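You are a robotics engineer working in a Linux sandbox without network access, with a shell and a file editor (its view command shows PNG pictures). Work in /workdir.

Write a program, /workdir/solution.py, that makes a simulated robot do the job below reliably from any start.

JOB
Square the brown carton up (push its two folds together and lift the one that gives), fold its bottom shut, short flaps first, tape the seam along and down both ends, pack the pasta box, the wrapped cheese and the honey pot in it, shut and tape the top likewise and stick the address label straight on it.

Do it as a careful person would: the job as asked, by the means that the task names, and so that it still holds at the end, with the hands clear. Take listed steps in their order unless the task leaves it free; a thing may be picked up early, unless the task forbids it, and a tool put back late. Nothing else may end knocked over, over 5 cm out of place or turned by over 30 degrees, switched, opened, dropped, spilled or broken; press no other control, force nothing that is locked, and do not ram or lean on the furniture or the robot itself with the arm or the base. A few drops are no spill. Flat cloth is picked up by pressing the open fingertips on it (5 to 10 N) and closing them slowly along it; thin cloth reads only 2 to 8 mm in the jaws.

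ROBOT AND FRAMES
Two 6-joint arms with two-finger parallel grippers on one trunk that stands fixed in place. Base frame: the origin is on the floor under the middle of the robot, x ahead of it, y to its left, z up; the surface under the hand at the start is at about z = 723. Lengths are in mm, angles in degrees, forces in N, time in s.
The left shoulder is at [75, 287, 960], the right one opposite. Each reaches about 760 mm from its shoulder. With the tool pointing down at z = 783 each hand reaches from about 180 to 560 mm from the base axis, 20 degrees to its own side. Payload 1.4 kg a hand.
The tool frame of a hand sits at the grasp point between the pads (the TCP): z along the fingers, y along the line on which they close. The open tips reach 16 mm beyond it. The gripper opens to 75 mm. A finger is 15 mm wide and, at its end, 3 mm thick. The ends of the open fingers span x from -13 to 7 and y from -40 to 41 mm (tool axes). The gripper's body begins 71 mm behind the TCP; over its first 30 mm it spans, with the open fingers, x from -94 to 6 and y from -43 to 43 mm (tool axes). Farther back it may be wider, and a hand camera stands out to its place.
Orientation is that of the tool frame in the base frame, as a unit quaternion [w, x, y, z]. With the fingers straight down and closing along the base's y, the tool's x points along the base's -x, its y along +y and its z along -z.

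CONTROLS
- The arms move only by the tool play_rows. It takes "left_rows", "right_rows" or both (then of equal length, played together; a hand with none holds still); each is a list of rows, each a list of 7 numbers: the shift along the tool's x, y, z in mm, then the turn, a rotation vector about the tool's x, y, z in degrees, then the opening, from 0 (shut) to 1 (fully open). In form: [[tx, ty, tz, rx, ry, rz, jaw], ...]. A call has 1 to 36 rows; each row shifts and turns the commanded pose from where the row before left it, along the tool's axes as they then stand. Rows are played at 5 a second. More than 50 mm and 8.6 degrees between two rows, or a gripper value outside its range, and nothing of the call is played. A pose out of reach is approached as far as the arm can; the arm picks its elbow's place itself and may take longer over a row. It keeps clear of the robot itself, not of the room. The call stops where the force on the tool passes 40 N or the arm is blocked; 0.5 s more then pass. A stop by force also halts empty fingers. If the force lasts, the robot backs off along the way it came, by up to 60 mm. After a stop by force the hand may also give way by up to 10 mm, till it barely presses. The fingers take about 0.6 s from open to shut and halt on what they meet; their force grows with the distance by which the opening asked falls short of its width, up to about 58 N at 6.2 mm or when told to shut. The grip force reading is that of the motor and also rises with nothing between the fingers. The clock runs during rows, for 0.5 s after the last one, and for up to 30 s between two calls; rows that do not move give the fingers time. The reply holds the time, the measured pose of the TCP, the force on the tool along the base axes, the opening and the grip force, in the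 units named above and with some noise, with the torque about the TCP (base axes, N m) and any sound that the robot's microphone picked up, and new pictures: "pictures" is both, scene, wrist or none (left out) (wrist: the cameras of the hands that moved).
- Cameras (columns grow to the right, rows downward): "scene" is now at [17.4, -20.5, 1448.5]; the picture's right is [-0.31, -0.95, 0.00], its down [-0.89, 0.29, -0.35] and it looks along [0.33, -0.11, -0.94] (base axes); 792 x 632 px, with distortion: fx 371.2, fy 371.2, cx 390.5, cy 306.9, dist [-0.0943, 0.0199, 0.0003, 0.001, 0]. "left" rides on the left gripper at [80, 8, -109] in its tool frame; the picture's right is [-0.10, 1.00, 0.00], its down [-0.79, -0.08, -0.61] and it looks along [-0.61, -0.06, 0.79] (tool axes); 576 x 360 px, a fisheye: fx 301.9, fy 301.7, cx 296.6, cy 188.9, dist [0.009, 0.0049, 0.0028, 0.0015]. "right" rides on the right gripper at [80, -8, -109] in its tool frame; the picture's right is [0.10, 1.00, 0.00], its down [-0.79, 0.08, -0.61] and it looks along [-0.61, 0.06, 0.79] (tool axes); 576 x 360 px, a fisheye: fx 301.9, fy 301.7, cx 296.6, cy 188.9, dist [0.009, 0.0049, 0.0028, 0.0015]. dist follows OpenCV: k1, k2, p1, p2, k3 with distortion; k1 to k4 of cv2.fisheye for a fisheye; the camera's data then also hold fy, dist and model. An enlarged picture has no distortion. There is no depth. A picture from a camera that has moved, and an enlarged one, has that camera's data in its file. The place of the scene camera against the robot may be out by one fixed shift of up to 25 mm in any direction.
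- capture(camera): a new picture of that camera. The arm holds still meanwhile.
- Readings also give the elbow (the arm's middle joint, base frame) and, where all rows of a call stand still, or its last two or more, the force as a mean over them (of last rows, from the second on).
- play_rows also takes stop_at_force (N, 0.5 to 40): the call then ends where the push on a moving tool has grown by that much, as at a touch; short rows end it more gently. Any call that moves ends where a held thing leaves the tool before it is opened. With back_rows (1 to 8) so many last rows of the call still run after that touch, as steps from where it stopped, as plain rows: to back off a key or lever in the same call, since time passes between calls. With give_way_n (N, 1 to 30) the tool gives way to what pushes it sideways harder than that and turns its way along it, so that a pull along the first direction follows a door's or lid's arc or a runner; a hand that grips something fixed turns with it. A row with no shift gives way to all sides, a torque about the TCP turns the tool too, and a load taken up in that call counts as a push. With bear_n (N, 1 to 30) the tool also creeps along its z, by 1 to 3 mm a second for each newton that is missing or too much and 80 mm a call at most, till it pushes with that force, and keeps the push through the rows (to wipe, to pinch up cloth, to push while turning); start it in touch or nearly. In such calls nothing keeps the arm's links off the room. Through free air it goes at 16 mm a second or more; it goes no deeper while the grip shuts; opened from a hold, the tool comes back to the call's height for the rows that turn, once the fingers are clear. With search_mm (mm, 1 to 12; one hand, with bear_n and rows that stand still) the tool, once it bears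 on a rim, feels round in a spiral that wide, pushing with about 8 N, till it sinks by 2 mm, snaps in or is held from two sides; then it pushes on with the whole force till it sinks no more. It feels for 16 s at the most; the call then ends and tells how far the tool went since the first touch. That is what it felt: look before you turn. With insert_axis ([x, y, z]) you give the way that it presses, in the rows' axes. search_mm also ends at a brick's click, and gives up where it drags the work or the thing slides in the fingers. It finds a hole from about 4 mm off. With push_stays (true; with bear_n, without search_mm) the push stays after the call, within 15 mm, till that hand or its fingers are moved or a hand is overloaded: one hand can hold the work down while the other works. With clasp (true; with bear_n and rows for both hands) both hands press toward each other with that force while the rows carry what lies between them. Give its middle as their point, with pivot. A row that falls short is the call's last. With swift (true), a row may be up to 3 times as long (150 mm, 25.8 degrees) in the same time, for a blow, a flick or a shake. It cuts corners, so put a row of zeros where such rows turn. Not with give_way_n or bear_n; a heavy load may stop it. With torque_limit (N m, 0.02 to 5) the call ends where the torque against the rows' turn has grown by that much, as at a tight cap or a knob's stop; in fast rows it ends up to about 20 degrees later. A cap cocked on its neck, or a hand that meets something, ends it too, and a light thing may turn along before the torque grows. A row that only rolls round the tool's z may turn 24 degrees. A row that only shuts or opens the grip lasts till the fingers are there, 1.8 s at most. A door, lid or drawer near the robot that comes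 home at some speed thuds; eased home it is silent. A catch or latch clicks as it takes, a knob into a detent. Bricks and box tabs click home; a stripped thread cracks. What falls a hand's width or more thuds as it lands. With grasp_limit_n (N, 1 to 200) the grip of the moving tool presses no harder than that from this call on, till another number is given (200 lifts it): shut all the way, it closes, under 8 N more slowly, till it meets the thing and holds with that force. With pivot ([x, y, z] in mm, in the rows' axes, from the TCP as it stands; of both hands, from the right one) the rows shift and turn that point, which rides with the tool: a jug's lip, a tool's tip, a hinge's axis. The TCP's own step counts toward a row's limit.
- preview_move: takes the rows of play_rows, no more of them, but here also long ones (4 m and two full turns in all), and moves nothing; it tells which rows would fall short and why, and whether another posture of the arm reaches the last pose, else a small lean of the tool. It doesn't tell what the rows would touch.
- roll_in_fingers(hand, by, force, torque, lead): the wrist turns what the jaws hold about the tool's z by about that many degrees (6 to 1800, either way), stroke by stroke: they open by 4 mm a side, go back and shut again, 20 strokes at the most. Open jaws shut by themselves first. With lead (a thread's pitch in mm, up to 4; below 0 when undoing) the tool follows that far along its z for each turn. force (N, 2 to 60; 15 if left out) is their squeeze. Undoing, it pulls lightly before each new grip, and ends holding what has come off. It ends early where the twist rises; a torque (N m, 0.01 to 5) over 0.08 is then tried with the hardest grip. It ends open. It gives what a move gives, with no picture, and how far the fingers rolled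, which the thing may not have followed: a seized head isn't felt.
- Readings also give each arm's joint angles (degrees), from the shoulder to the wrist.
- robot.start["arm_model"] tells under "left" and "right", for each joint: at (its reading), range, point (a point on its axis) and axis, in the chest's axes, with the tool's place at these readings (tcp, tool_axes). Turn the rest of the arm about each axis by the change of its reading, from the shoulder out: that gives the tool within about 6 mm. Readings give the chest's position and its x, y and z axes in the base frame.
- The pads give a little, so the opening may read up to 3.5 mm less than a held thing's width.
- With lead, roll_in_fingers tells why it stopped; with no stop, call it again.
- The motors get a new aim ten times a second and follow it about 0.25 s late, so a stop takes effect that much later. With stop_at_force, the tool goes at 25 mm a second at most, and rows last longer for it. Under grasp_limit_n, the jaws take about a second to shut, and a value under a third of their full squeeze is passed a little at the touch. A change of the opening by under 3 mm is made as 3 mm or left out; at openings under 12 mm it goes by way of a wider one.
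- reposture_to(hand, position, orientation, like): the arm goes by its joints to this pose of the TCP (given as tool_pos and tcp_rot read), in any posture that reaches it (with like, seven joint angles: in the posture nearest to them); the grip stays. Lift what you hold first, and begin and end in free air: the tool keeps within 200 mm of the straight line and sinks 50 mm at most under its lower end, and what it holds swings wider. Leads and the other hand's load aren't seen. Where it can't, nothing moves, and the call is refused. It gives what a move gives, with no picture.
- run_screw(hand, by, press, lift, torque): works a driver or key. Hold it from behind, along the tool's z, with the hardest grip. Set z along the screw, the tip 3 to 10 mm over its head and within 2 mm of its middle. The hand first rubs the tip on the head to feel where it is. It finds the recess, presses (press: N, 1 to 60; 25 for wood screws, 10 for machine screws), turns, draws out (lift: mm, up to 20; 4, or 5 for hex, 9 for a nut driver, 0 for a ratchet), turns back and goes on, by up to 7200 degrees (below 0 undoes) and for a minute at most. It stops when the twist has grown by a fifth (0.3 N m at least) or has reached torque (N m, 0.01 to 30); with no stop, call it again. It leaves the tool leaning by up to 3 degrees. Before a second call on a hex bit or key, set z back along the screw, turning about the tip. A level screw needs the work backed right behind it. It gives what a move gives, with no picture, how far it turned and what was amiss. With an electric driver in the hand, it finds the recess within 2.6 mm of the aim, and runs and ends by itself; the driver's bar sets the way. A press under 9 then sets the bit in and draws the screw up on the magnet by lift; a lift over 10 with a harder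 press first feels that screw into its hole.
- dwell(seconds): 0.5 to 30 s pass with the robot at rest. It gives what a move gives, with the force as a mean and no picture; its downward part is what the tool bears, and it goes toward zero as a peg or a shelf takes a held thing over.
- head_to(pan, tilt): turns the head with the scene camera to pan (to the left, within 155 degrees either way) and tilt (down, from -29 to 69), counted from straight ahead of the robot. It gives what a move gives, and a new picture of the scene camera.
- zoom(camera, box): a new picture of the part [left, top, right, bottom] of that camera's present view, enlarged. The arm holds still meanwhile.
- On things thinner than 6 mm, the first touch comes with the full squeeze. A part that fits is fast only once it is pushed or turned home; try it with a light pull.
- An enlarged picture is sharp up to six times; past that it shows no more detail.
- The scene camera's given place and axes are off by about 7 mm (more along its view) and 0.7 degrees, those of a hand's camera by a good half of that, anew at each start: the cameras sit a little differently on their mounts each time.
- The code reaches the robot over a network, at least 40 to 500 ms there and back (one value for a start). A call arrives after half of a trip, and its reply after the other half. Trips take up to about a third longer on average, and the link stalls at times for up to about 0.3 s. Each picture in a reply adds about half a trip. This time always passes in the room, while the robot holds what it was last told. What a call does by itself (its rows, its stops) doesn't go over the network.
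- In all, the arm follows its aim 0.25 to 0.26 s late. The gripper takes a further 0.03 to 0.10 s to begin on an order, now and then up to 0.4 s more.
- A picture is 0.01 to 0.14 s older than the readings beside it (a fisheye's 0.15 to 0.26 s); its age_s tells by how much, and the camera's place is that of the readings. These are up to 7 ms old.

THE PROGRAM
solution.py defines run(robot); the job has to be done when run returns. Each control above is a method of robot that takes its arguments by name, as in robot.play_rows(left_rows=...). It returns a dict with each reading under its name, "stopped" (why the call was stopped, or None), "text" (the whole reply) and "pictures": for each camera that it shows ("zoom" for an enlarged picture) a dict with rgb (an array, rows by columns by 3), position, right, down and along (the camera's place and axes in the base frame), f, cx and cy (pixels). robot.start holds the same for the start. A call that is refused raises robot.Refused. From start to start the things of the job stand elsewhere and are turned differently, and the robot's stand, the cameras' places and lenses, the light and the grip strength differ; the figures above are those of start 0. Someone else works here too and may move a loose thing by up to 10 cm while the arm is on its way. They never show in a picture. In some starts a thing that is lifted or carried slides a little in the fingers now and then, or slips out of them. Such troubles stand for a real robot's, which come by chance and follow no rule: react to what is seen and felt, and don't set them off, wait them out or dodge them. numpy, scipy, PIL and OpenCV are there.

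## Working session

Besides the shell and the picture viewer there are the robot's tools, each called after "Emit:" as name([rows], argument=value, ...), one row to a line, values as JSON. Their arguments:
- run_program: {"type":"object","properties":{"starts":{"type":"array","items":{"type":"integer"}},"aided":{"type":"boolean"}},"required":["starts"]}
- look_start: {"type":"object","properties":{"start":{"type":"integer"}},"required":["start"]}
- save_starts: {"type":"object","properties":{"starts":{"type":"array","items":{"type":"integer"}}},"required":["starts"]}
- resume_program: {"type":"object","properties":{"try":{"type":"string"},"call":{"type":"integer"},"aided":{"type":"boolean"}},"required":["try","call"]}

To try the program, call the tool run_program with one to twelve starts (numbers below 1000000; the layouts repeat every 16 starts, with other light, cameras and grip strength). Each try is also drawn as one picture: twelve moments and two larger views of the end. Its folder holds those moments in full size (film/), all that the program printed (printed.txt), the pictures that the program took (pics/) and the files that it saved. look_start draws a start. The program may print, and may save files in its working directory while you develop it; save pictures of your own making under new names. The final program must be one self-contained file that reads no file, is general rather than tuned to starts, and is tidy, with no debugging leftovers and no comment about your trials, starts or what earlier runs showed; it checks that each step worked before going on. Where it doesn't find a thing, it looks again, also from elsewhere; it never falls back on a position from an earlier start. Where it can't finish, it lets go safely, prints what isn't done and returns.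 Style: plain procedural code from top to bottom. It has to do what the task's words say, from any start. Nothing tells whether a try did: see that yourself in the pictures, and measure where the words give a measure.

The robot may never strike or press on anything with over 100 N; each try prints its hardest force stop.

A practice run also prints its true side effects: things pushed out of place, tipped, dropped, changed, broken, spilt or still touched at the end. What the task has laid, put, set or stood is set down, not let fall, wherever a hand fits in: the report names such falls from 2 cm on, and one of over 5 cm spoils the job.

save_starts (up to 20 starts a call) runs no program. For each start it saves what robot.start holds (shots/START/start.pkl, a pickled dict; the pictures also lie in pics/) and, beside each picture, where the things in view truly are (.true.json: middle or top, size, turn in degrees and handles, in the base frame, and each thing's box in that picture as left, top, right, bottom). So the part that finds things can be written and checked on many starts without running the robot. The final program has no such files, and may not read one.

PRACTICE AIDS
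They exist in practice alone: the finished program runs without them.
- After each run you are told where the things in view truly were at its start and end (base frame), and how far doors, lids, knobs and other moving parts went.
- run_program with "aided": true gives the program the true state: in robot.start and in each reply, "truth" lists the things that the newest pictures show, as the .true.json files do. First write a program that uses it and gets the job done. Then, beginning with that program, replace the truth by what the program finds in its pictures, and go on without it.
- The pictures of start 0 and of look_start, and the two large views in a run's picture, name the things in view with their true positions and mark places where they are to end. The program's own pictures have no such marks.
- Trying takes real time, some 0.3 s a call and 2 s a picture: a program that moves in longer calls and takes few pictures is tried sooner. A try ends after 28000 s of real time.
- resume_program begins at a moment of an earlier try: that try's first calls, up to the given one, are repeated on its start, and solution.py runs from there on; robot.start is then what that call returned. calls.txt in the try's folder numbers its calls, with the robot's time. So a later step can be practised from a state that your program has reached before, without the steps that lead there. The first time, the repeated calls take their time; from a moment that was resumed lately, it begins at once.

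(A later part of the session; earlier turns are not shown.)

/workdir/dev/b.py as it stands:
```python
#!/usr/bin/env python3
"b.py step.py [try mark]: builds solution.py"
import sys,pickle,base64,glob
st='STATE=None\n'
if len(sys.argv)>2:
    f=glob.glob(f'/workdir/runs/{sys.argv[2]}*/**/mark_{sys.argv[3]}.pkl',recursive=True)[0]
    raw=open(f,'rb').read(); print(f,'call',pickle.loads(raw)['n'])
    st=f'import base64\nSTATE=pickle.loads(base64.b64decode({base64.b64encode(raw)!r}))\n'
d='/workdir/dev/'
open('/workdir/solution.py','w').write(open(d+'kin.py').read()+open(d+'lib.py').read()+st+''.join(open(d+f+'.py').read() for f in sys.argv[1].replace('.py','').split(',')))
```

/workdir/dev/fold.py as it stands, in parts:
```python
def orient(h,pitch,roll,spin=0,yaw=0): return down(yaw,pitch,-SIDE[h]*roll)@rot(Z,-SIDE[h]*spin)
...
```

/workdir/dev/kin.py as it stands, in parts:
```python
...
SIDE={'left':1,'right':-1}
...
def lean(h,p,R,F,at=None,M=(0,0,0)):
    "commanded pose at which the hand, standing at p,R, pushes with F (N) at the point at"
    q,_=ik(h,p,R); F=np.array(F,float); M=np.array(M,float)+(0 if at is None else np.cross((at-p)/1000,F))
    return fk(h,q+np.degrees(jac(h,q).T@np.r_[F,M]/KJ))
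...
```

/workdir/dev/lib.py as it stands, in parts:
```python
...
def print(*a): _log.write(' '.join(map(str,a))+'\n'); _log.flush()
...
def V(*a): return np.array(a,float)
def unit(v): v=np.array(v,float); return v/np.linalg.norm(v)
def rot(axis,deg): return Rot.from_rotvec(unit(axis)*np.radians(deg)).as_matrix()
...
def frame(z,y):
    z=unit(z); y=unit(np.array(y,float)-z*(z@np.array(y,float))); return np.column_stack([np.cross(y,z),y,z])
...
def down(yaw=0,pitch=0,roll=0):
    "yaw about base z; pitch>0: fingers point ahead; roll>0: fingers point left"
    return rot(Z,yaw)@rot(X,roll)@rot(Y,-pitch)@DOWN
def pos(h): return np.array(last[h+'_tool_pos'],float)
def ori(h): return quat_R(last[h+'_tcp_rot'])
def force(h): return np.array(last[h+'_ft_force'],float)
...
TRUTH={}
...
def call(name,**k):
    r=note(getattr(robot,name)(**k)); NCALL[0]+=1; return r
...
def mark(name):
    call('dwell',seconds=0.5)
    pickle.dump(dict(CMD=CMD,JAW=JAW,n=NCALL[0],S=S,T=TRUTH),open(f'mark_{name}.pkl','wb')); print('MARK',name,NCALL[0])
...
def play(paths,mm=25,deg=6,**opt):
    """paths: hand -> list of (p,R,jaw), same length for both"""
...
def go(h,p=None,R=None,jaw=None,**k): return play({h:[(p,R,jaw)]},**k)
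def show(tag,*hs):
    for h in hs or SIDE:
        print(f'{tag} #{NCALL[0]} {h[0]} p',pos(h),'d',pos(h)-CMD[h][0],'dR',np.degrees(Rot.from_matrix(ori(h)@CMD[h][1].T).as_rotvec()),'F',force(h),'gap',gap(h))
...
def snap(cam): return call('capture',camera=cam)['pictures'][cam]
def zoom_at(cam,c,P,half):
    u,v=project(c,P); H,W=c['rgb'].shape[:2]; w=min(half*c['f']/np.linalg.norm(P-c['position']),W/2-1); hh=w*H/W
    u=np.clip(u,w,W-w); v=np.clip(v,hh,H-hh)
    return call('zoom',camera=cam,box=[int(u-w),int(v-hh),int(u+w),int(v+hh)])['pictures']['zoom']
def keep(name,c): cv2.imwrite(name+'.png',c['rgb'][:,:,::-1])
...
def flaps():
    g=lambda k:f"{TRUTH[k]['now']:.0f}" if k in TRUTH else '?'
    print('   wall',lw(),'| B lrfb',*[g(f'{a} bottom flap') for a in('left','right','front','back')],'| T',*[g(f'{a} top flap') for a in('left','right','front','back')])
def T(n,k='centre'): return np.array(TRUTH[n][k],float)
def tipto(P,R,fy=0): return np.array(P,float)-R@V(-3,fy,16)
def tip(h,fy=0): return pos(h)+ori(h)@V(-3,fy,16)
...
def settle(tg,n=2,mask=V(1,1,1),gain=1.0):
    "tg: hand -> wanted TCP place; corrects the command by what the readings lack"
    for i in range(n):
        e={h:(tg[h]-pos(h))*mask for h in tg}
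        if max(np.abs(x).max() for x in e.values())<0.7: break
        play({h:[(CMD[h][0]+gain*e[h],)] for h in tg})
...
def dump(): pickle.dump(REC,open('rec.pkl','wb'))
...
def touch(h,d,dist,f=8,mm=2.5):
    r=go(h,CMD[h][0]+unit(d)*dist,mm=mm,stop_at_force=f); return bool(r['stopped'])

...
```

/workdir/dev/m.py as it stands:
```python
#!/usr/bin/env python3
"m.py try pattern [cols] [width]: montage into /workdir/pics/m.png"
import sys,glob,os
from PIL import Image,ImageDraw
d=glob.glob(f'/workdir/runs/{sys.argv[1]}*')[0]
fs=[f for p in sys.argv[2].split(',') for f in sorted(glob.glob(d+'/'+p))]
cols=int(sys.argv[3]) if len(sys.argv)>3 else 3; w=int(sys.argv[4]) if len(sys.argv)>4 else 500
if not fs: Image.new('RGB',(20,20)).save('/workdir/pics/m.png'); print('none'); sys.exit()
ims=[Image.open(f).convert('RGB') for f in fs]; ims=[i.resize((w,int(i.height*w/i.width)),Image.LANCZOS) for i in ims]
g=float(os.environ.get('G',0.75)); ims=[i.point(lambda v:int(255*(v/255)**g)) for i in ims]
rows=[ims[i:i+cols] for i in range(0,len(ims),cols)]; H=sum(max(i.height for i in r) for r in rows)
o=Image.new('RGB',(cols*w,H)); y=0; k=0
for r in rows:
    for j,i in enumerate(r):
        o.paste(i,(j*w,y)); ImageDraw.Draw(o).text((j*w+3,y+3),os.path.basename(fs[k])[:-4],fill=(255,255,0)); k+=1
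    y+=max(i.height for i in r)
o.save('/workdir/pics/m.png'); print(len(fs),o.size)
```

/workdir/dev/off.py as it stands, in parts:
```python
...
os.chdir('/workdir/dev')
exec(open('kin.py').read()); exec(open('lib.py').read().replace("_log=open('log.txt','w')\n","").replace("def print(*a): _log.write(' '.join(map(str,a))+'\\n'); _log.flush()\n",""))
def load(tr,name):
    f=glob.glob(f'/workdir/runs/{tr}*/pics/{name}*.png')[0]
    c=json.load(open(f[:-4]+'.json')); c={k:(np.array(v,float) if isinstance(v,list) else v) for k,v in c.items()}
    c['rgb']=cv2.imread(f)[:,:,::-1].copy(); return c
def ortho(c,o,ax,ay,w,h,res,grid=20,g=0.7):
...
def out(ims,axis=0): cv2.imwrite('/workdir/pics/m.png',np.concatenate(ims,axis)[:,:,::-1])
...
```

```bash
cd /workdir/dev; cat > cl.py <<'E'
def look(n,P=V(440,0,830),half=300): keep(n,zoom_at('scene',snap('scene'),P,half))
def clasp(h,c,yaw,d,F=0,out=0,beta=50,g=50,half=84):
    s=SIDE[h]; dd=rot(Y,d)@X; R=frame(-s*Y*np.cos(np.radians(beta))+dd*np.sin(np.radians(beta)),np.cross(Y,dd))
    if R[:,0]@(-s*Y)<0: R=R@rot(Z,180)
    W=rot(Z,yaw); R=W@R; P=c+W@Y*s*(half+out)
    return (*lean(h,P-R@V(7,0,16),R,-s*F*(W@Y),P),g/75)
def both(*argsets,**k): return play({h:[clasp(h,*a) for a in argsets] for h in SIDE},**k)
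def walls_mid():
    snap('scene'); f,b=T('front wall') if 'front wall' in TRUTH else None,T('back wall')
    P=[T(f'{k} {e} flap','pivot') for k in('front','back') for e in('bottom','top')]; v=unit(P[0]-P[2]); v*=np.sign(v[1])
    return np.mean(P,0),np.degrees(np.arctan2(-v[0],v[1])),np.degrees(np.arcsin(v[2])),unit(P[1]-P[0])
def tumble(c,yaw,end,step,F=8,d0=22):
    a,b=((131,122),(122,51))[step]; sn=lambda t:np.sin(np.radians(t)); cs=lambda t:np.cos(np.radians(t))
    both((c+V(-20,0,110),yaw,d0+15,0,70),(c,yaw,d0,0,35)); both((c,yaw,d0,0,0),(c,yaw,d0,F,0),mm=6,deg=3); show('sq'); print(walls_mid())
    def W(t,up): k=t/90; p=c+(end-c)*k; p[2]=723+a*cs(t)+b*sn(t)+up; return (p,yaw*(1-k),d0+t,F,0)
    both(W(0,25),mm=6); print('lift',walls_mid())
    both(*[W(t,25) for t in (15,30,45)],mm=10,deg=3); print('45',walls_mid()); look('t%d'%step)
    both(*[W(t,25) for t in (60,75,90)],mm=10,deg=3); print('90',walls_mid()); show('90')
    both(W(90,0),mm=5); print('down',walls_mid())
    p=W(90,0)[0]; both((p,0,d0+90,0,0),(p,0,d0+90,0,30),mm=6); both((p+Z*60,0,d0+70,0,60)); print('free',walls_mid()); flaps()
E
cat > t37.py <<'E'
def main():
    h='right'; S['lax']=1
    for k in SIDE: CMD[k]=(pos(k),ori(k))
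    p,R=CMD[h]; go(h,p+V(-20,-10,30),mm=8); go(h,p+V(0,-230,70)); go('left',CMD['left'][0]+V(-20,20,60)); go('left',V(400,220,1000),orient('left',25,30,40))
    p,R=S['gunhome']; play({h:[(p+Z*200,R,0),(p+Z*40,R,0)]}); print(touch(h,-Z,50,6)); show('gun',h); print(p)
    go(h,jaw=0.7); go(h,CMD[h][0]+Z*150); snap('scene'); print(TRUTH['red tape gun']); S['lax']=0
    c,yaw,_,_=walls_mid(); print(c,yaw); mark('back')
    g=c-rot(Z,yaw)@X*70; e=V(400,0,c[2])
    both((g+V(-40,0,110),yaw,40,0,70),(g,yaw,30,0,35)); both((g,yaw,30,0,0),(g,yaw,30,7,0),mm=6,deg=3); both((e,0,40,7,0),mm=10); both((e,0,40,0,0),(e,0,40,0,35),mm=8)
    c,yaw,_,_=walls_mid(); print(c,yaw)
    tumble(c,yaw,V(460,0,0),0)
    c,yaw,_,_=walls_mid(); tumble(c,yaw,V(435,0,0),1)
    play({k:[(V(380,260*SIDE[k],1000),orient(k,20,30,20),1)] for k in SIDE}); look('e'); mark('up')
E
python3 b.py fold,cl,gunlib,t37 058 wall
```

```text
/workdir/runs/058_start10/mark_wall.pkl call 320
```

Emit:
resume_program(try="058_start10", call=320, aided=true)

```text
start 10: the program ran to its end; ended at 688 s after 54 calls; force stops 0; side effects: none; picture: runs/061_start10/film.png
truly, at the start (base frame, mm): pasta box middle [517.0, 396.0, 750.0], turned 133.0 degrees; brown carton inside top [407.0, 114.0, 806.0], turned -91.0 degrees; wrapped cheese middle [321.0, 364.0, 740.0], turned 144.0 degrees; honey pot middle [398.0, -456.0, 751.0], turned 46.0 degrees; address label middle [665.0, 279.0, 795.0], turned -112.0 degrees; brown carton back bottom flap middle [356.0, -45.0, 734.0], turned to 0.0 degrees (shut 90.0, open 0.0); brown carton front bottom flap middle [360.0, 115.0, 725.0], turned to 0.0 degrees (shut 90.0, open 0.0); brown carton back wall middle [448.0, -47.0, 734.0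], turned to 178.0 degrees (shut 90.0, open 0.0); brown carton left bottom flap middle [365.0, 155.0, 731.0], turned to 0.0 degrees (shut 90.0, open 0.0); brown carton left wall middle [452.0, 153.0, 731.0], turned to 2.0 degrees (shut 90.0, open 0.0); brown carton back top flap middle [539.0, -50.0, 734.0], turned to 0.0 degrees (shut 90.0, open 0.0); brown carton front top flap middle [543.0, 110.0, 725.0], turned to 0.0 degrees (shut 90.0, open 0.0); brown carton left top flap middle [540.0, 150.0, 731.0], turned to 0.0 degrees (shut 90.0, open 0.0); red tape gun middle [443.0, -330.0, 749.0], turned 4.0 degrees
truly, at the end (base frame, mm): brown carton middle [625.0, 93.0, 854.0], turned -174.0 degrees; pasta box middle [517.0, 396.0, 750.0], turned 133.0 degrees; brown carton inside top [634.0, 12.0, 899.0], turned -174.0 degrees; wrapped cheese middle [321.0, 364.0, 740.0], turned 144.0 degrees; honey pot middle [398.0, -456.0, 751.0], turned 46.0 degrees; address label middle [665.0, 279.0, 795.0], turned -112.0 degrees; red tape gun middle [442.0, -319.0, 749.0], turned 7.0 degrees; brown carton right wall middle [512.0, -2.0, 854.0], turned to 89.0 degrees (shut 90.0, open 0.0); brown carton right bottom flap middle [552.0, 2.0, 896.0], turned to 97.5 degrees (shut 90.0, open 0.0); brown carton front bottom flap middle [629.0, 53.0, 906.0], turned to 88.8 degrees (shut 90.0, open 0.0); brown carton back wall middle [640.0, -70.0, 854.0], turned to 91.0 degrees (shut 90.0, open 0.0); brown carton back bottom flap middle [636.0, -30.0, 905.0], turned to 90.4 degrees (shut 90.0, open 0.0); brown carton right top flap middle [512.0, -2.0, 767.0], turned to 1.3 degrees (shut 90.0, open 0.0); brown carton front top flap middle [625.0, 94.0, 763.0], turned to -0.7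 degrees (shut 90.0, open 0.0); brown carton back top flap middle [640.0, -66.0, 763.0], turned to 5.4 degrees (shut 90.0, open 0.0); label feeder middle [689.0, 269.0, 757.0], turned -112.0 degrees
truly, parts that move: brown carton back bottom flap turns from 90 (shut) to 0 (open) degrees: 0 at the start, 0 to 90.5 on the way, 90.4 at the end; brown carton front bottom flap turns from 90 (shut) to 0 (open) degrees: 0 at the start, 0 to 88.9 on the way, 88.8 at the end; brown carton back wall turns from 90 (shut) to 0 (open) degrees: 178 at the start, 91 to 178 on the way, 91 at the end; brown carton left bottom flap turns from 90 (shut) to 0 (open) degrees: 0 at the start, 0 to 98.8 on the way, 98.6 at the end; brown carton left wall turns from 90 (shut) to 0 (open) degrees: 2 at the start, 2 to 2 on the way, 2 at the end; brown carton back top flap turns from 90 (shut) to 0 (open) degrees: 0 at the start, 0 to 10.5 on the way, 5.4 at the end; brown carton front top flap turns from 90 (shut) to 0 (open) degrees: 0 at the start, -3.6 to 0 on the way, -0.7 at the end; brown carton left top flap turns from 90 (shut) to 0 (open) degrees: 0 at the start, 0 to 0 on the way, 0 at the end
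```

```bash
cd /workdir/dev; head -c 5000 ../runs/061*/log.txt; tail -5 ../runs/061*/printed.txt; python3 m.py 061 't0.png,t1.png,e.png' 3 520
```

```text
  !! reach right [ 279.5 -289.8 1040.6] [-41.9   9.1 121.   99.8  14.3 -43.1] -11.8
  TEXT 322 right hand out of reach, approached as far as the arm can: row 7 (row 7: joint 5 at its end (1 is at the shoulder); short by 8.0 mm and 0.0 degrees) | heard: snap
True
gun #326 r p [ 395.2 -325.4  746.7] d [0. 0. 0.] dR [0. 0. 0.] F [-0.9  0.2  2.2] gap 22.0
[ 393.9 -352.4  746.2]
{'name': 'red tape gun', 'centre': [443.0, -303.0, 749.0], 'size': [307.0, 125.0, 58.0], 'yaw': 7.0, 'tilt': 0, 'foot_top_z': [720.0, 778.0], 'handles': [[353.0, -332.0, 749.0]]}
[630.8  -3.2 854.5] 11.924523937611905
MARK back 331
[625.5   6.  854.5] 4.559950087411836
sq #338 l p [587.9 101.3 849. ] d [-12.   11.4 -13.9] dR [2.4 3.5 1.3] F [-5.9  4.7  4. ] gap 50.8
sq #338 r p [616.9 -84.1 859.5] d [ 3.2 -4.5 -1.8] dR [-0.5  0.2 -1.4] F [ 4.  -1.9  0.4] gap 49.9
(array([622. ,   4.8, 854.8]), np.float64(8.426969021480673), np.float64(0.3498548090984739), array([-0.,  0., -1.]))
lift (array([626.5,   6.8, 863. ]), np.float64(14.635728999839662), np.float64(5.281483747398683), array([-0.1,  0.1, -1. ]))
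45 (array([623.8,  18. , 854.5]), np.float64(12.68038349181982), np.float64(0.0), array([ 0.,  0., -1.]))
90 (array([600.8,  15.8, 869.8]), np.float64(13.020767305624679), np.float64(0.0), array([ 0.1,  0. , -1. ]))
90 #347 l p [465.7  86.3 919.4] d [ 0.6 -2.6 32.9] dR [-9.  -0.5  1.6] F [-3.7  9.2 19.5] gap 50.2
90 #347 r p [468.6 -87.7 914.9] d [ 3.5  1.2 28.4] dR [ 6.7 -0.6 -1.4] F [ -4.  -11.7  17.3] gap 49.3
down (array([598. ,  16.5, 871.5]), np.float64(12.75753216087668), np.float64(0.35145053381513874), array([ 0.2,  0. , -1. ]))
free (array([646.5,  44. , 854. ]), np.float64(19.983106521899977), np.float64(0.34964628807217835), array([-0.,  0., -1.]))
   wall 88.9 | B lrfb 99 98 89 90 | T 1 -0 -0 5
sq #355 l p [585.7 127.9 853.6] d [-13.7   8.7 -11.9] dR [2.2 2.7 0.5] F [-4.9  1.7  3.4] gap 50.8
sq #355 r p [658.2 -41.5 854.1] d [-0.3 -3.  -5.5] dR [-0.5  0.6 -1.4] F [ 7.4  0.5 -4.9] gap 49.9
(array([641. ,  47.2, 854.5]), np.float64(19.20767741521841), np.float64(0.0), array([ 0., -0., -1.]))
lift (array([637.5,  46.2, 854.5]), np.float64(20.31101843316152), np.float64(0.0), array([ 0.,  0., -1.]))
45 (array([617. ,  42. , 855.5]), np.float64(12.339087278326195), np.float64(0.0), array([ 0.,  0., -1.]))
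90 (array([632.5,  11.5, 854.5]), np.float64(5.2578091689547035), np.float64(0.0), array([ 0.,  0., -1.]))
90 #364 l p [426.3  97.8 812.8] d [-14.2   8.5  -2.9] dR [1.3 2.2 0.3] F [-7.  -0.7  2.9] gap 50.8
90 #364 r p [441.4 -89.8 818.8] d [ 0.9 -0.5  3.1] dR [-0.3 -1.   0.4] F [-1.6  0.7  1.9] gap 49.9
down (array([632.5,  11.5, 854.5]), np.float64(5.2578091689547035), np.float64(0.0), array([ 0.,  0., -1.]))
free (array([632.5,  11.5, 854.5]), np.float64(5.2578091689547035), np.float64(0.0), array([ 0.,  0., -1.]))
   wall 88.9 | B lrfb 99 98 89 90 | T 1 1 -1 5
MARK up 373
3 (1560, 414)
```

View /workdir/pics/m.png

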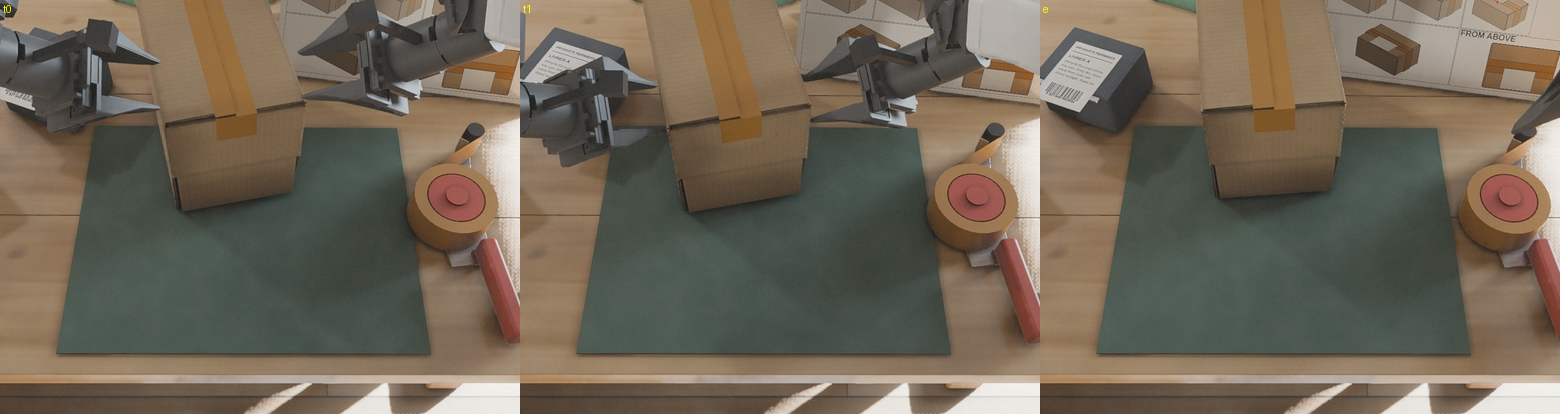

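```bash
cd /workdir/dev; cat > t38.py <<'E'
def main():
    c,yaw,_,_=walls_mid(); a=rot(Z,yaw)@X; v=np.cross(Z,a)
    g=c-a*70
    def st(tag):
        cc,yy,_,_=walls_mid(); vv=rot(Z,yy)@Y; aa=rot(Z,yy)@X
        print(tag,cc,round(yy,1),*[(h[0],(pos(h)+ori(h)@V(7,0,16)-cc)@np.column_stack([aa,vv,Z]),force(h)) for h in SIDE]); return cc,yy
    both((g+V(-40,0,110),yaw,40,0,70),(g,yaw,30,0,35)); st('out')
    for F in (0,7,14,21):
        both((g,yaw,30,F,0),mm=6,deg=3); st('F%d'%F); look('f%02d'%F,g,170)
        if F: g=g-a*20; both((g,yaw,30,F,0),mm=4); cc,yy=st('  drag'); 
    e=V(400,0,c[2])
    for k in (0.33,0.66,1): both((g+(e-g)*k,yaw*(1-k),30+10*k,21,0),mm=10); st('  home')
    both((e,0,40,0,0),(e,0,40,0,35),mm=8); st('free'); mark('home')
    c,yaw,_,_=walls_mid()
    if c[0]<540: tumble(c,yaw,V(460,0,0),0,20); mark('side')
E
python3 b.py fold,cl,gunlib,t38 061 back
```

```text
/workdir/runs/061_start10/mark_back.pkl call 331
```

Emit:
resume_program(try="061_start10", call=331, aided=true)

```text
start 10: the program ran to its end; ended at 651 s after 36 calls; force stops 0; side effects: none; picture: runs/062_start10/film.png
truly, at the start (base frame, mm): pasta box middle [517.0, 396.0, 750.0], turned 133.0 degrees; brown carton inside top [407.0, 114.0, 806.0], turned -91.0 degrees; wrapped cheese middle [321.0, 364.0, 740.0], turned 144.0 degrees; honey pot middle [398.0, -456.0, 751.0], turned 46.0 degrees; address label middle [665.0, 279.0, 795.0], turned -112.0 degrees; brown carton back bottom flap middle [356.0, -45.0, 734.0], turned to 0.0 degrees (shut 90.0, open 0.0); brown carton front bottom flap middle [360.0, 115.0, 725.0], turned to 0.0 degrees (shut 90.0, open 0.0); brown carton back wall middle [448.0, -47.0, 734.0], turned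 to 178.0 degrees (shut 90.0, open 0.0); brown carton left bottom flap middle [365.0, 155.0, 731.0], turned to 0.0 degrees (shut 90.0, open 0.0); brown carton left wall middle [452.0, 153.0, 731.0], turned to 2.0 degrees (shut 90.0, open 0.0); brown carton back top flap middle [539.0, -50.0, 734.0], turned to 0.0 degrees (shut 90.0, open 0.0); brown carton front top flap middle [543.0, 110.0, 725.0], turned to 0.0 degrees (shut 90.0, open 0.0); brown carton left top flap middle [540.0, 150.0, 731.0], turned to 0.0 degrees (shut 90.0, open 0.0); red tape gun middle [443.0, -330.0, 749.0], turned 4.0 degrees
truly, at the end (base frame, mm): brown carton middle [611.0, 124.0, 854.0], turned -173.0 degrees; pasta box middle [517.0, 396.0, 750.0], turned 133.0 degrees; brown carton inside top [621.0, 43.0, 899.0], turned -173.0 degrees; honey pot middle [398.0, -456.0, 751.0], turned 46.0 degrees; address label middle [665.0, 279.0, 795.0], turned -112.0 degrees; brown carton right wall middle [499.0, 27.0, 854.0], turned to 88.9 degrees (shut 90.0, open 0.0); brown carton right top flap middle [499.0, 28.0, 767.0], turned to -0.1 degrees (shut 90.0, open 0.0); brown carton right bottom flap middle [539.0, 32.0, 896.0], turned to 98.0 degrees (shut 90.0, open 0.0); red tape gun middle [443.0, -303.0, 749.0], turned 7.0 degrees; brown carton front bottom flap middle [616.0, 84.0, 906.0], turned to 88.8 degrees (shut 90.0, open 0.0); brown carton back wall middle [629.0, -39.0, 854.0], turned to 91.1 degrees (shut 90.0, open 0.0); brown carton front top flap middle [611.0, 124.0, 763.0], turned to -0.3 degrees (shut 90.0, open 0.0); brown carton back top flap middle [628.0, -36.0, 763.0], turned to 4.1 degrees (shut 90.0, open 0.0); brown carton back bottom flap middle [624.0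, 2.0, 905.0], turned to 90.5 degrees (shut 90.0, open 0.0); label feeder middle [689.0, 269.0, 757.0], turned -112.0 degrees; carton leaflet middle [804.0, -279.0, 853.0], turned -99.0 degrees
truly, parts that move: brown carton back bottom flap turns from 90 (shut) to 0 (open) degrees: 0 at the start, 0 to 90.5 on the way, 90.5 at the end; brown carton front bottom flap turns from 90 (shut) to 0 (open) degrees: 0 at the start, 0 to 88.9 on the way, 88.8 at the end; brown carton back wall turns from 90 (shut) to 0 (open) degrees: 178 at the start, 91.1 to 178 on the way, 91.1 at the end; brown carton left bottom flap turns from 90 (shut) to 0 (open) degrees: 0 at the start, 0 to 0 on the way, 0 at the end; brown carton left wall turns from 90 (shut) to 0 (open) degrees: 2 at the start, 2 to 2 on the way, 2 at the end; brown carton back top flap turns from 90 (shut) to 0 (open) degrees: 0 at the start, 0 to 4.8 on the way, 4.1 at the end; brown carton front top flap turns from 90 (shut) to 0 (open) degrees: 0 at the start, -0.9 to 0 on the way, -0.3 at the end; brown carton left top flap turns from 90 (shut) to 0 (open) degrees: 0 at the start, 0 to 0 on the way, 0 at the end
```

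```bash
cd /workdir/dev; sed 's/np.float64//g;s/array//g' ../runs/062*/log.txt | head -c 5000 ; tail -5 ../runs/062*/printed.txt; python3 m.py 062 'f0*.png,f21.png,t0.png' 2 640
```

```text
out [630.8  -3.2 854.5] 11.9 ('l', ([-87.5, 128.6, -14. ]), ([-2.8,  1.4,  4.6])) ('r', ([ -71.6, -119.3,   -0.4]), ([-7.7,  0.1,  3.1]))
F0 [630.8  -3.2 854.5] 11.9 ('l', ([-84.7,  93.4,  -6. ]), ([-3.8,  1.9,  3.1])) ('r', ([-72.6, -83.6,  -3.6]), ([ 7.5, -0.6, -4.9]))
F7 [627.   -1.5 854.5] 10.6 ('l', ([-90.1,  78.8,  -2.3]), ([-4. ,  1.6,  4. ])) ('r', ([-73.4, -78.3,  -0.3]), ([ 1.1, -0.9, -2.8]))
  drag [627.   -1.5 854.5] 10.6 ('l', ([-111.4,   78.9,   -7.3]), ([ 4.2,  0.9, -4.7])) ('r', ([-92.3, -78.3,  -1.2]), ([ 7.5, -1. , -5. ]))
F14 [626.    2.5 856.2] 13.1 ('l', ([-108.2,   76.4,   -2.1]), ([ 2.4,  5.4, -3. ])) ('r', ([-96.8, -75.4,  -2.2]), ([ 2.9, -7.1, -4.3]))
  drag [619.2   7.  855. ] 17.4 ('l', ([-120.4,   79. ,    0.5]), ([ 2.6,  6.2, -4.8])) ('r', ([-116. ,  -73.8,   -1.4]), ([ 8. , -5. , -4.4]))
F21 [619.5  10.5 863. ] 17.5 ('l', ([-120.7,   71.9,    2.3]), ([-5.8, 13.6, -1.1])) ('r', ([-119.8,  -74.1,   -8.3]), ([  6.9, -11.8,  -1.7]))
  drag [620.   42.5 854.5] 6.3 ('l', ([-168.6,    1. ,   18.4]), ([ 4.2, -2. , -5. ])) ('r', ([-148.4, -113.3,    9.5]), ([ 6.3,  1.7, -4.6]))
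  home [620.   42.5 854.5] 6.3 ('l', ([-193.6,   17.7,   24. ]), ([ 2.4, -3. , -5.7])) ('r', ([-188.4,  -99.7,   12.6]), ([ 3.9, -1.8, -4.3]))
  home [620.   42.5 854.5] 6.3 ('l', ([-221.6,   35.7,   23.1]), ([ 1.8, -2. , -5. ])) ('r', ([-222.9,  -88.2,   15.3]), ([ 4.7, -0.5, -4.7]))
  home [620.   42.5 854.5] 6.3 ('l', ([-249.6,   53. ,   22.6]), ([ 2.6, -1.6, -5.2])) ('r', ([-256.6,  -72.9,   20.4]), ([ 4. , -1.1, -3.7]))
free [620.   42.5 854.5] 6.3 ('l', ([-221.3,  110.6,   -0.3]), ([ 2.2, -1.8, -5.2])) ('r', ([-233.9, -136.1,    0. ]), ([ 0.3,  0.3, -5.2]))
MARK home 365
3 (1280, 1020)
```

View /workdir/pics/m.png

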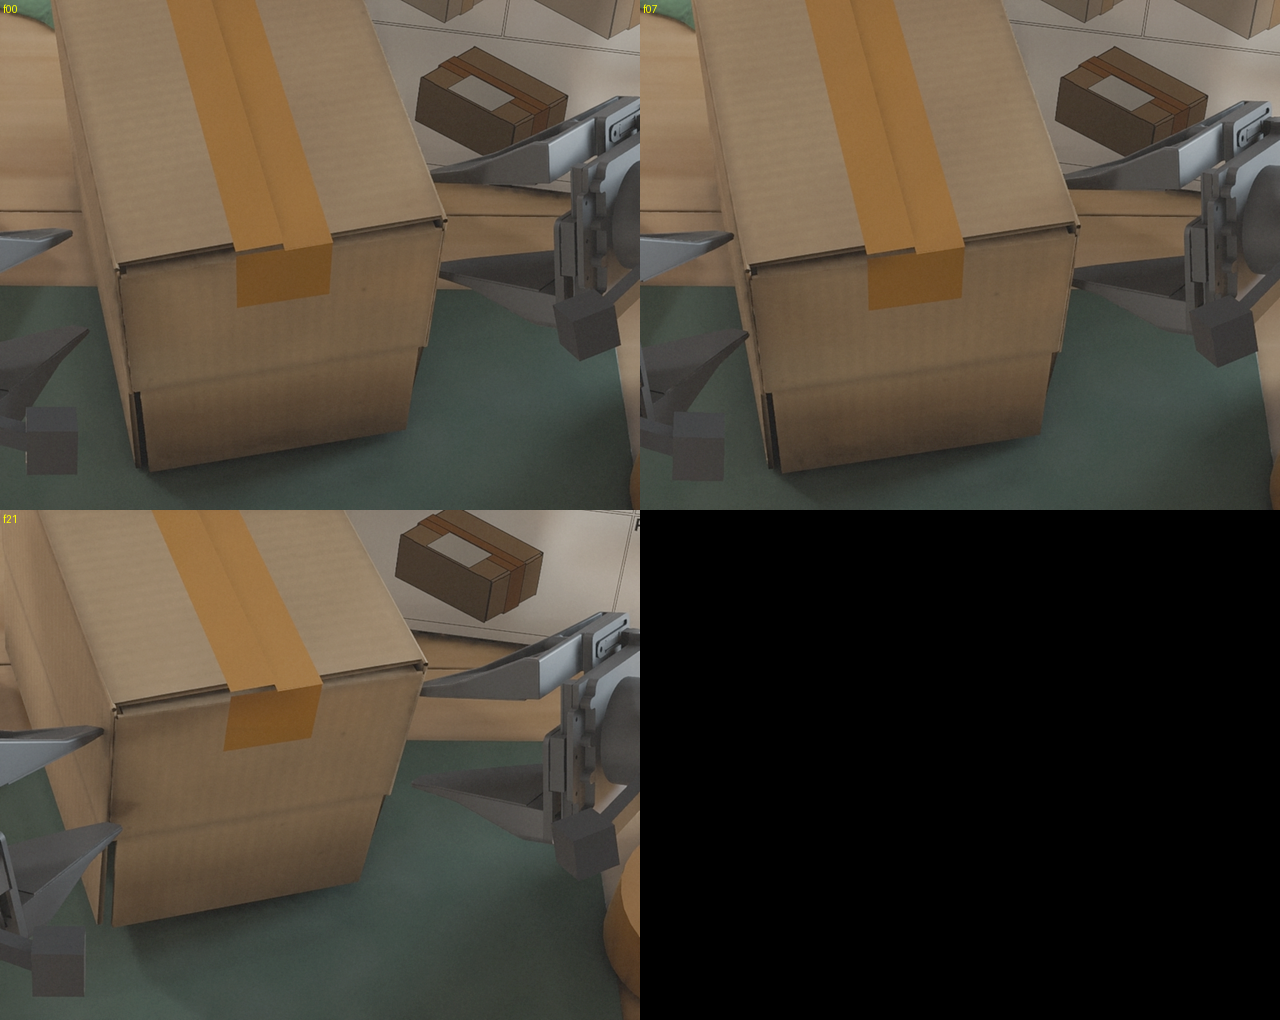

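```bash
cd /workdir/dev; sed -i 's/^def print(\*a): _log.write(.*$/def print(*a): _log.write(" ".join(map(str,a)).replace("np.float64","").replace("array","")+"\\n"); _log.flush()/' lib.py; grep -n "def print" lib.py
python3 - <<'E'
s=open('off.py').read()
a=s.index("exec(open('lib.py')"); b=s.index('\n',a)
s=s[:a]+"exec(''.join(l for l in open('lib.py') if not l.startswith(('_log=','def print'))))"+s[b:]
open('off.py','w').write(s)
E
cat > t39.py <<'E'
def main():
    c,yaw,_,_=walls_mid(); a=rot(Z,yaw)@X; v=np.cross(Z,a)
    g=c-a*5+Z*15
    def st(tag):
        cc,yy,tl,ax=walls_mid(); vv=rot(Z,yy)@Y; aa=rot(Z,yy)@X
        print(tag,cc,round(yy,1),round(tl,1),ax*10,*[(h[0],(pos(h)+ori(h)@V(7,0,16)-cc)@np.column_stack([aa,vv,Z]),force(h)) for h in SIDE]); return cc,yy
    B=lambda p,F,out=0,d=35,**k: both((p,yaw,d,F,out,40,0),**k)
    B(g+V(-40,0,110),0,70); B(g,0,30); B(g,0,5)
    settle({h:clasp(h,g,yaw,35,0,5,40,0)[0] for h in SIDE}); st('near')
    B(g,16,mm=6,deg=3); st('F16'); look('f16',g,170)
    B(g+Z*35,16,mm=6); st('lift'); call('dwell',seconds=5); st('5s'); look('f17',g,170)
    for F in (13,11,9,7,5):
        B(g+Z*35,F,mm=6); call('dwell',seconds=2); st('F%d'%F)
    B(g,16,mm=6); st('F16'); B(g-a*60,16,mm=20); st('fast');  B(g-a*90,16,mm=3); st('slow')
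E
python3 b.py fold,cl,gunlib,t39 061 back
```

```text
4:def print(*a): _log.write(" ".join(map(str,a)).replace("np.float64","").replace("array","")+"\n"); _log.flush()
/workdir/runs/061_start10/mark_back.pkl call 331
```

Emit:
resume_program(try="061_start10", call=331, aided=true)

```text
start 10: the program ran to its end; ended at 668 s after 39 calls; force stops 0; side effects: parcel is still touched; parcel back is still touched; picture: runs/063_start10/film.png
truly, at the start (base frame, mm): pasta box middle [517.0, 396.0, 750.0], turned 133.0 degrees; brown carton inside top [407.0, 114.0, 806.0], turned -91.0 degrees; wrapped cheese middle [321.0, 364.0, 740.0], turned 144.0 degrees; honey pot middle [398.0, -456.0, 751.0], turned 46.0 degrees; address label middle [665.0, 279.0, 795.0], turned -112.0 degrees; brown carton back bottom flap middle [356.0, -45.0, 734.0], turned to 0.0 degrees (shut 90.0, open 0.0); brown carton front bottom flap middle [360.0, 115.0, 725.0], turned to 0.0 degrees (shut 90.0, open 0.0); brown carton back wall middle [448.0, -47.0, 734.0], turned to 178.0 degrees (shut 90.0, open 0.0); brown carton left bottom flap middle [365.0, 155.0, 731.0], turned to 0.0 degrees (shut 90.0, open 0.0); brown carton left wall middle [452.0, 153.0, 731.0], turned to 2.0 degrees (shut 90.0, open 0.0); brown carton back top flap middle [539.0, -50.0, 734.0], turned to 0.0 degrees (shut 90.0, open 0.0); brown carton front top flap middle [543.0, 110.0, 725.0], turned to 0.0 degrees (shut 90.0, open 0.0); brown carton left top flap middle [540.0, 150.0, 731.0], turned to 0.0 degrees (shut 90.0, open 0.0); red tape gun middle [443.0, -330.0, 749.0], turned 4.0 degrees
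truly, at the end (base frame, mm): brown carton middle [529.0, 67.0, 870.0], turned -159.0 degrees; pasta box middle [517.0, 396.0, 750.0], turned 133.0 degrees; brown carton inside top [552.0, -12.0, 914.0], turned -159.0 degrees; wrapped cheese middle [321.0, 364.0, 740.0], turned 144.0 degrees; address label middle [665.0, 279.0, 795.0], turned -112.0 degrees; brown carton back wall middle [584.0, -87.0, 870.0], turned to 91.1 degrees (shut 90.0, open 0.0); brown carton front bottom flap middle [536.0, 26.0, 921.0], turned to 88.8 degrees (shut 90.0, open 0.0); brown carton back bottom flap middle [563.0, -52.0, 919.0], turned to 90.4 degrees (shut 90.0, open 0.0); brown carton right bottom flap middle [476.0, -42.0, 899.0], turned to 98.1 degrees (shut 90.0, open 0.0); brown carton back top flap middle [596.0, -80.0, 779.0], turned to 3.9 degrees (shut 90.0, open 0.0); brown carton right wall middle [444.0, -53.0, 852.0], turned to 88.9 degrees (shut 90.0, open 0.0); brown carton left bottom flap middle [626.0, 17.0, 921.0], turned to 99.0 degrees (shut 90.0, open 0.0); brown carton front top flap middle [541.0, 71.0, 779.0], turned to -0.6 degrees (shut 90.0, open 0.0); brown carton right top flap middle [455.0, -49.0, 766.0], turned to -0.1 degrees (shut 90.0, open 0.0); brown carton left wall middle [669.0, 32.0, 887.0], turned to 88.9 degrees (shut 90.0, open 0.0); red tape gun middle [443.0, -303.0, 749.0], turned 7.0 degrees
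truly, parts that move: brown carton back bottom flap turns from 90 (shut) to 0 (open) degrees: 0 at the start, 0 to 90.5 on the way, 90.4 at the end; brown carton front bottom flap turns from 90 (shut) to 0 (open) degrees: 0 at the start, 0 to 88.9 on the way, 88.8 at the end; brown carton back wall turns from 90 (shut) to 0 (open) degrees: 178 at the start, 91.1 to 178 on the way, 91.1 at the end; brown carton left bottom flap turns from 90 (shut) to 0 (open) degrees: 0 at the start, 0 to 99.1 on the way, 99 at the end; brown carton left wall turns from 90 (shut) to 0 (open) degrees: 2 at the start, 2 to 88.9 on the way, 88.9 at the end; brown carton back top flap turns from 90 (shut) to 0 (open) degrees: 0 at the start, 0 to 7.2 on the way, 3.9 at the end; brown carton front top flap turns from 90 (shut) to 0 (open) degrees: 0 at the start, -3.1 to 0 on the way, -0.6 at the end; brown carton left top flap turns from 90 (shut) to 0 (open) degrees: 0 at the start, 0 to 0 on the way, 0 at the end
```

```bash
cd /workdir/dev; head -c 5000 ../runs/063*/log.txt ; tail -5 ../runs/063*/printed.txt; python3 m.py 063 'f1*.png' 2 560
```

```text
near [629.   -3.5 854.5] 11.9 0.0 [  0.   0. -10.] ('l', ([-7.7, 90.9,  6.6]), ([0.2, 0.3, 3.1])) ('r', ([ -7.4, -89.7,   9.3]), ([ 7.6, -0.6, -1.5]))
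F16 [623.8  -0.5 854.5] 17.0 0.0 [  0.   0. -10.] ('l', ([-20.7,  78.4,   5.8]), ([ 2.4,  6. , -2.8])) ('r', ([-17.4, -70.9,  15.1]), ([-0.8, -5.7, -1.7]))
lift [620.5   0.5 854.5] 16.0 0.0 [  0.   0. -10.] ('l', ([-16.4,  71.7,  46.2]), ([-2.4,  6.5, -3.1])) ('r', ([-13.6, -71.3,  51.8]), ([ 4.4, -5.7, -4.2]))
5s [617.8   9.2 859.5] 15.7 -3.5 [  0.1  -0.6 -10. ] ('l', ([-21.6,  58. ,  45. ]), ([ 0.9, -1.1, -2.9])) ('r', ([-17.9, -72.1,  50.1]), ([ 3.7,  0. , -3.8]))
F13 [618.    8.5 859. ] 15.7 -3.2 [  0.2  -0.6 -10. ] ('l', ([-20.2,  60.6,  44.7]), ([ 6.2, -0.3, -2.1])) ('r', ([-16.6, -74.4,  52.8]), ([-5.1, -0.2, -0.2]))
F11 [618.5   6.8 858. ] 15.6 -2.4 [  0.1  -0.5 -10. ] ('l', ([-18.6,  64.9,  45.1]), ([ 2.7, -1.2, -2.6])) ('r', ([-16.7, -75.4,  50.4]), ([-1.1, -1.5, -1.7]))
F9 [618.8   4.2 856.5] 15.3 -1.4 [  0.   -0.2 -10. ] ('l', ([-15.5,  69.4,  45.9]), ([ 1.4, -0.4, -1.8])) ('r', ([-13.4, -76.1,  52.7]), ([-3.7, -0.8, -0.8]))
F7 [618.2   4.  856. ] 14.9 -1.1 [  0.   -0.2 -10. ] ('l', ([-14.4,  70.8,  45.8]), ([ 4.7, -2.2, -0.3])) ('r', ([-10.9, -79. ,  52. ]), ([ 6.3,  0.1, -0.7]))
F5 [619.    0.2 854.5] 14.9 0.0 [  0.    0.1 -10. ] ('l', ([-9.7, 78. , 44.3]), ([ 1.4, -1. , -1. ])) ('r', ([ -8. , -78.8,  53.6]), ([-2.2, -0.2,  0.6]))
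F16 [620.8  -3.  854.2] 14.9 0.0 [ -0.1   0.  -10. ] ('l', ([-13.2,  73. ,  39.9]), ([-9.1,  9.4,  9.8])) ('r', ([-10.7, -70.4,  22.5]), ([-9.8, -9.2,  2.5]))
fast [575.5  -5.  854.5] 19.7 0.0 [  0.   0. -10.] ('l', ([-14.9,  73.1,  39.8]), ([4.5, 6.5, 2.1])) ('r', ([-33.1, -74.3,  18.1]), ([10.1, -4.1, -3.6]))
slow [557.2 -10.5 869. ] 19.7 0.0 [ 1.3  0.5 -9.9] ('l', ([-21.5,  73.7,  36. ]), ([3.8, 8.2, 4.8])) ('r', ([-41.9, -74. ,   2.1]), ([10.8, -5.2, -4.2]))
2 (1120, 446)
```

```bash
cd /workdir/dev
cat > v2.py <<'E'
exec(open('off.py').read())
ims=[]
for k in range(16):
    st=pickle.load(open(f'/workdir/shots/{k}/start.pkl','rb')); c=st['pictures']['scene']; c={a:(np.array(b,float) if isinstance(b,list) else b) for a,b in c.items()}
    im=ortho(c,V(620,0,720),-Y,-X,1200,800,3,grid=100,g=0.6); cv2.putText(im,str(k),(20,30),0,0.8,(255,0,0),2); ims.append(im)
    th=json.load(open(glob.glob(f'/workdir/shots/{k}/pics/*scene*.true.json')[0]))['things']
    print(k,[(e['name'],e['centre'],e.get('yaw')) for e in th if 'leaf' in e['name'] or 'feeder' in e['name']])
out([np.concatenate(ims[i:i+4],1) for i in range(0,16,4)])
E
python3 v2.py
```

```text
0 [('label feeder', [506.0, 200.0, 757.0], -90.0)]
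1 [('label feeder', [660.0, 185.0, 757.0], -87.0)]
2 []
3 []
4 [('label feeder', [586.0, 283.0, 757.0], -70.0)]
5 [('label feeder', [595.0, 316.0, 757.0], -81.0)]
6 [('label feeder', [563.0, 337.0, 757.0], -113.0)]
7 [('label feeder', [588.0, 324.0, 757.0], -112.0)]
8 [('label feeder', [656.0, 350.0, 757.0], -90.0)]
9 [('label feeder', [673.0, 388.0, 757.0], -94.0)]
10 []
11 []
12 [('label feeder', [689.0, 310.0, 757.0], -95.0)]
13 [('label feeder', [606.0, 300.0, 757.0], -90.0)]
14 [('label feeder', [556.0, 300.0, 757.0], -90.0)]
15 [('label feeder', [537.0, 363.0, 757.0], -82.0)]
```

View /workdir/pics/m.png

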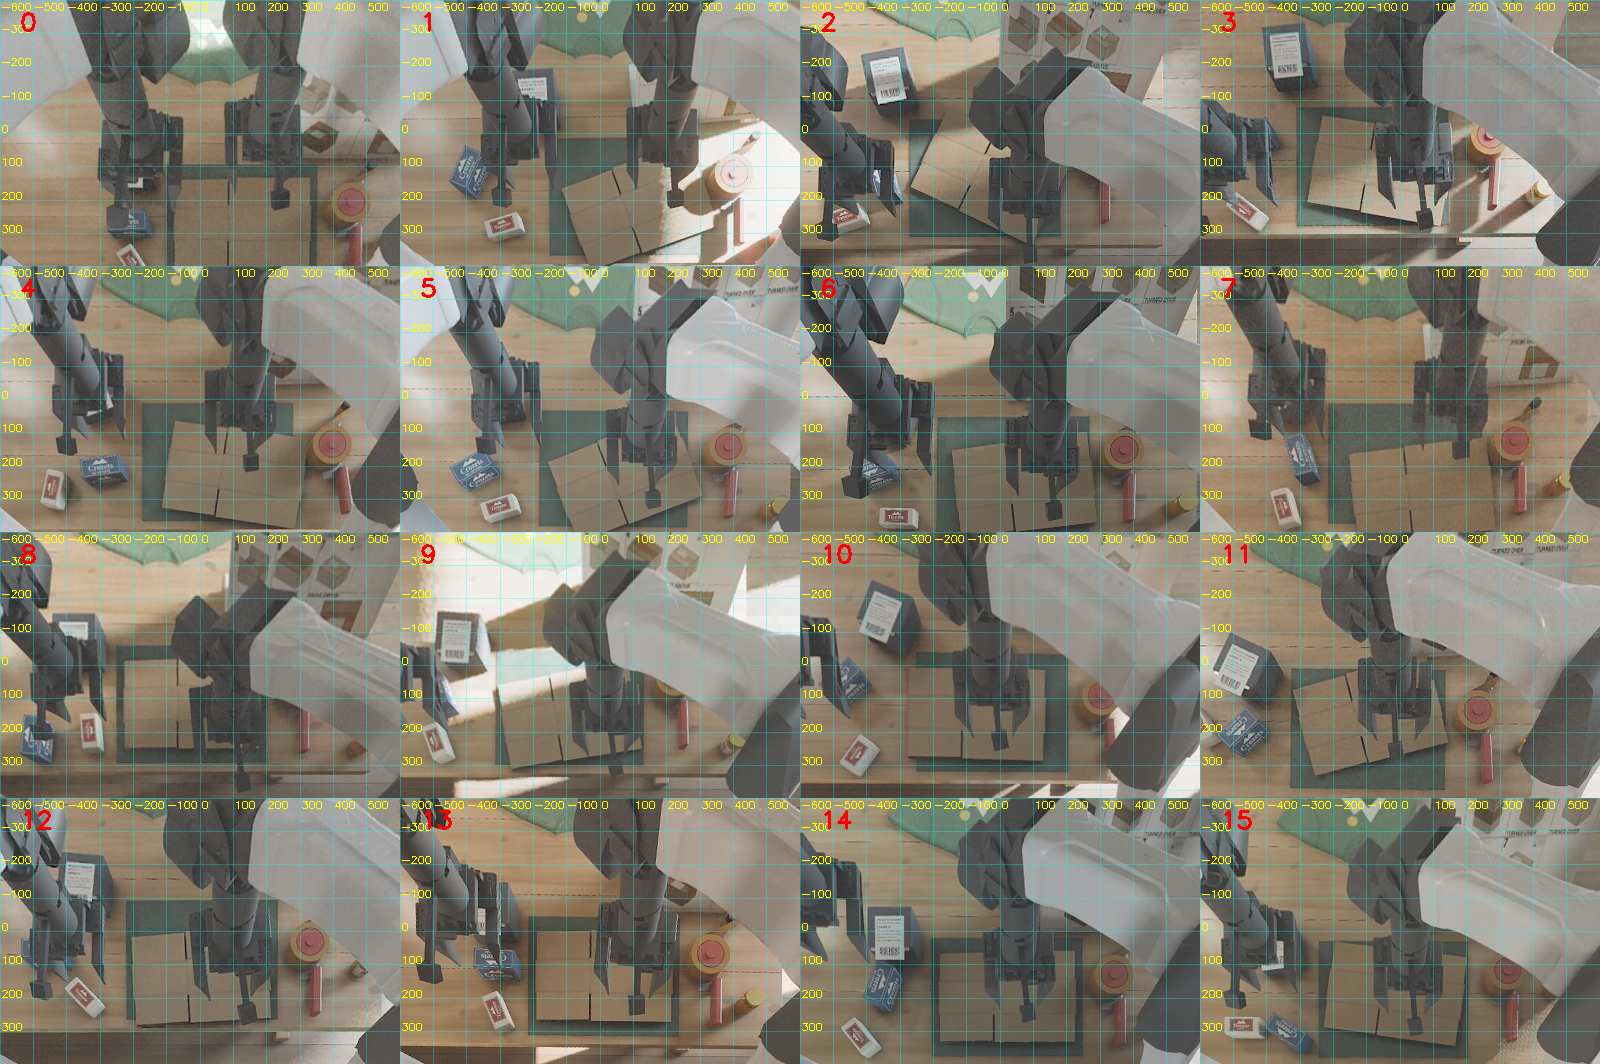

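```bash
cd /workdir/dev; cat > t40.py <<'E'
def park(*hs): play({h:[(V(330,520*SIDE[h],1010),down(35*SIDE[h],10,0),JAW[h])] for h in hs or SIDE},mm=45,deg=8)
def main():
    S['lax']=1; D={}
    call('head_to',pan=0,tilt=58); park(); c=snap('scene'); D['truth']=dict(TRUTH)
    for P,half in ((V(430,0,723),330),(V(480,370,750),300),(V(430,-400,740),280),(V(750,-150,740),350)): zoom_at('scene',c,P,half)
    for h in SIDE:
        s=SIDE[h]
        for k,(P,R,j) in enumerate(((V(340,0,880),down(0,5,0),1),(V(420,40*s,880),orient(h,10,40,-20),0),(V(500,0,880),down(0,45,0),0),(V(420,0,770),down(0,15,0),0))):
            go(h,tipto(P,R),R,j,mm=45,deg=8)
            if k==3: touch(h,-Z,60,6)
            snap(h); zoom_at('scene',c,tip(h),130); D[h,k]=(pos(h),ori(h),CMD[h],NCALL[0],last[h+'_joint angles'])
        go(h,CMD[h][0]+Z*200,mm=45); park(h)
    pickle.dump(D,open('D.pkl','wb'))
E
python3 b.py fold,t40
```

```text
(no output)
```

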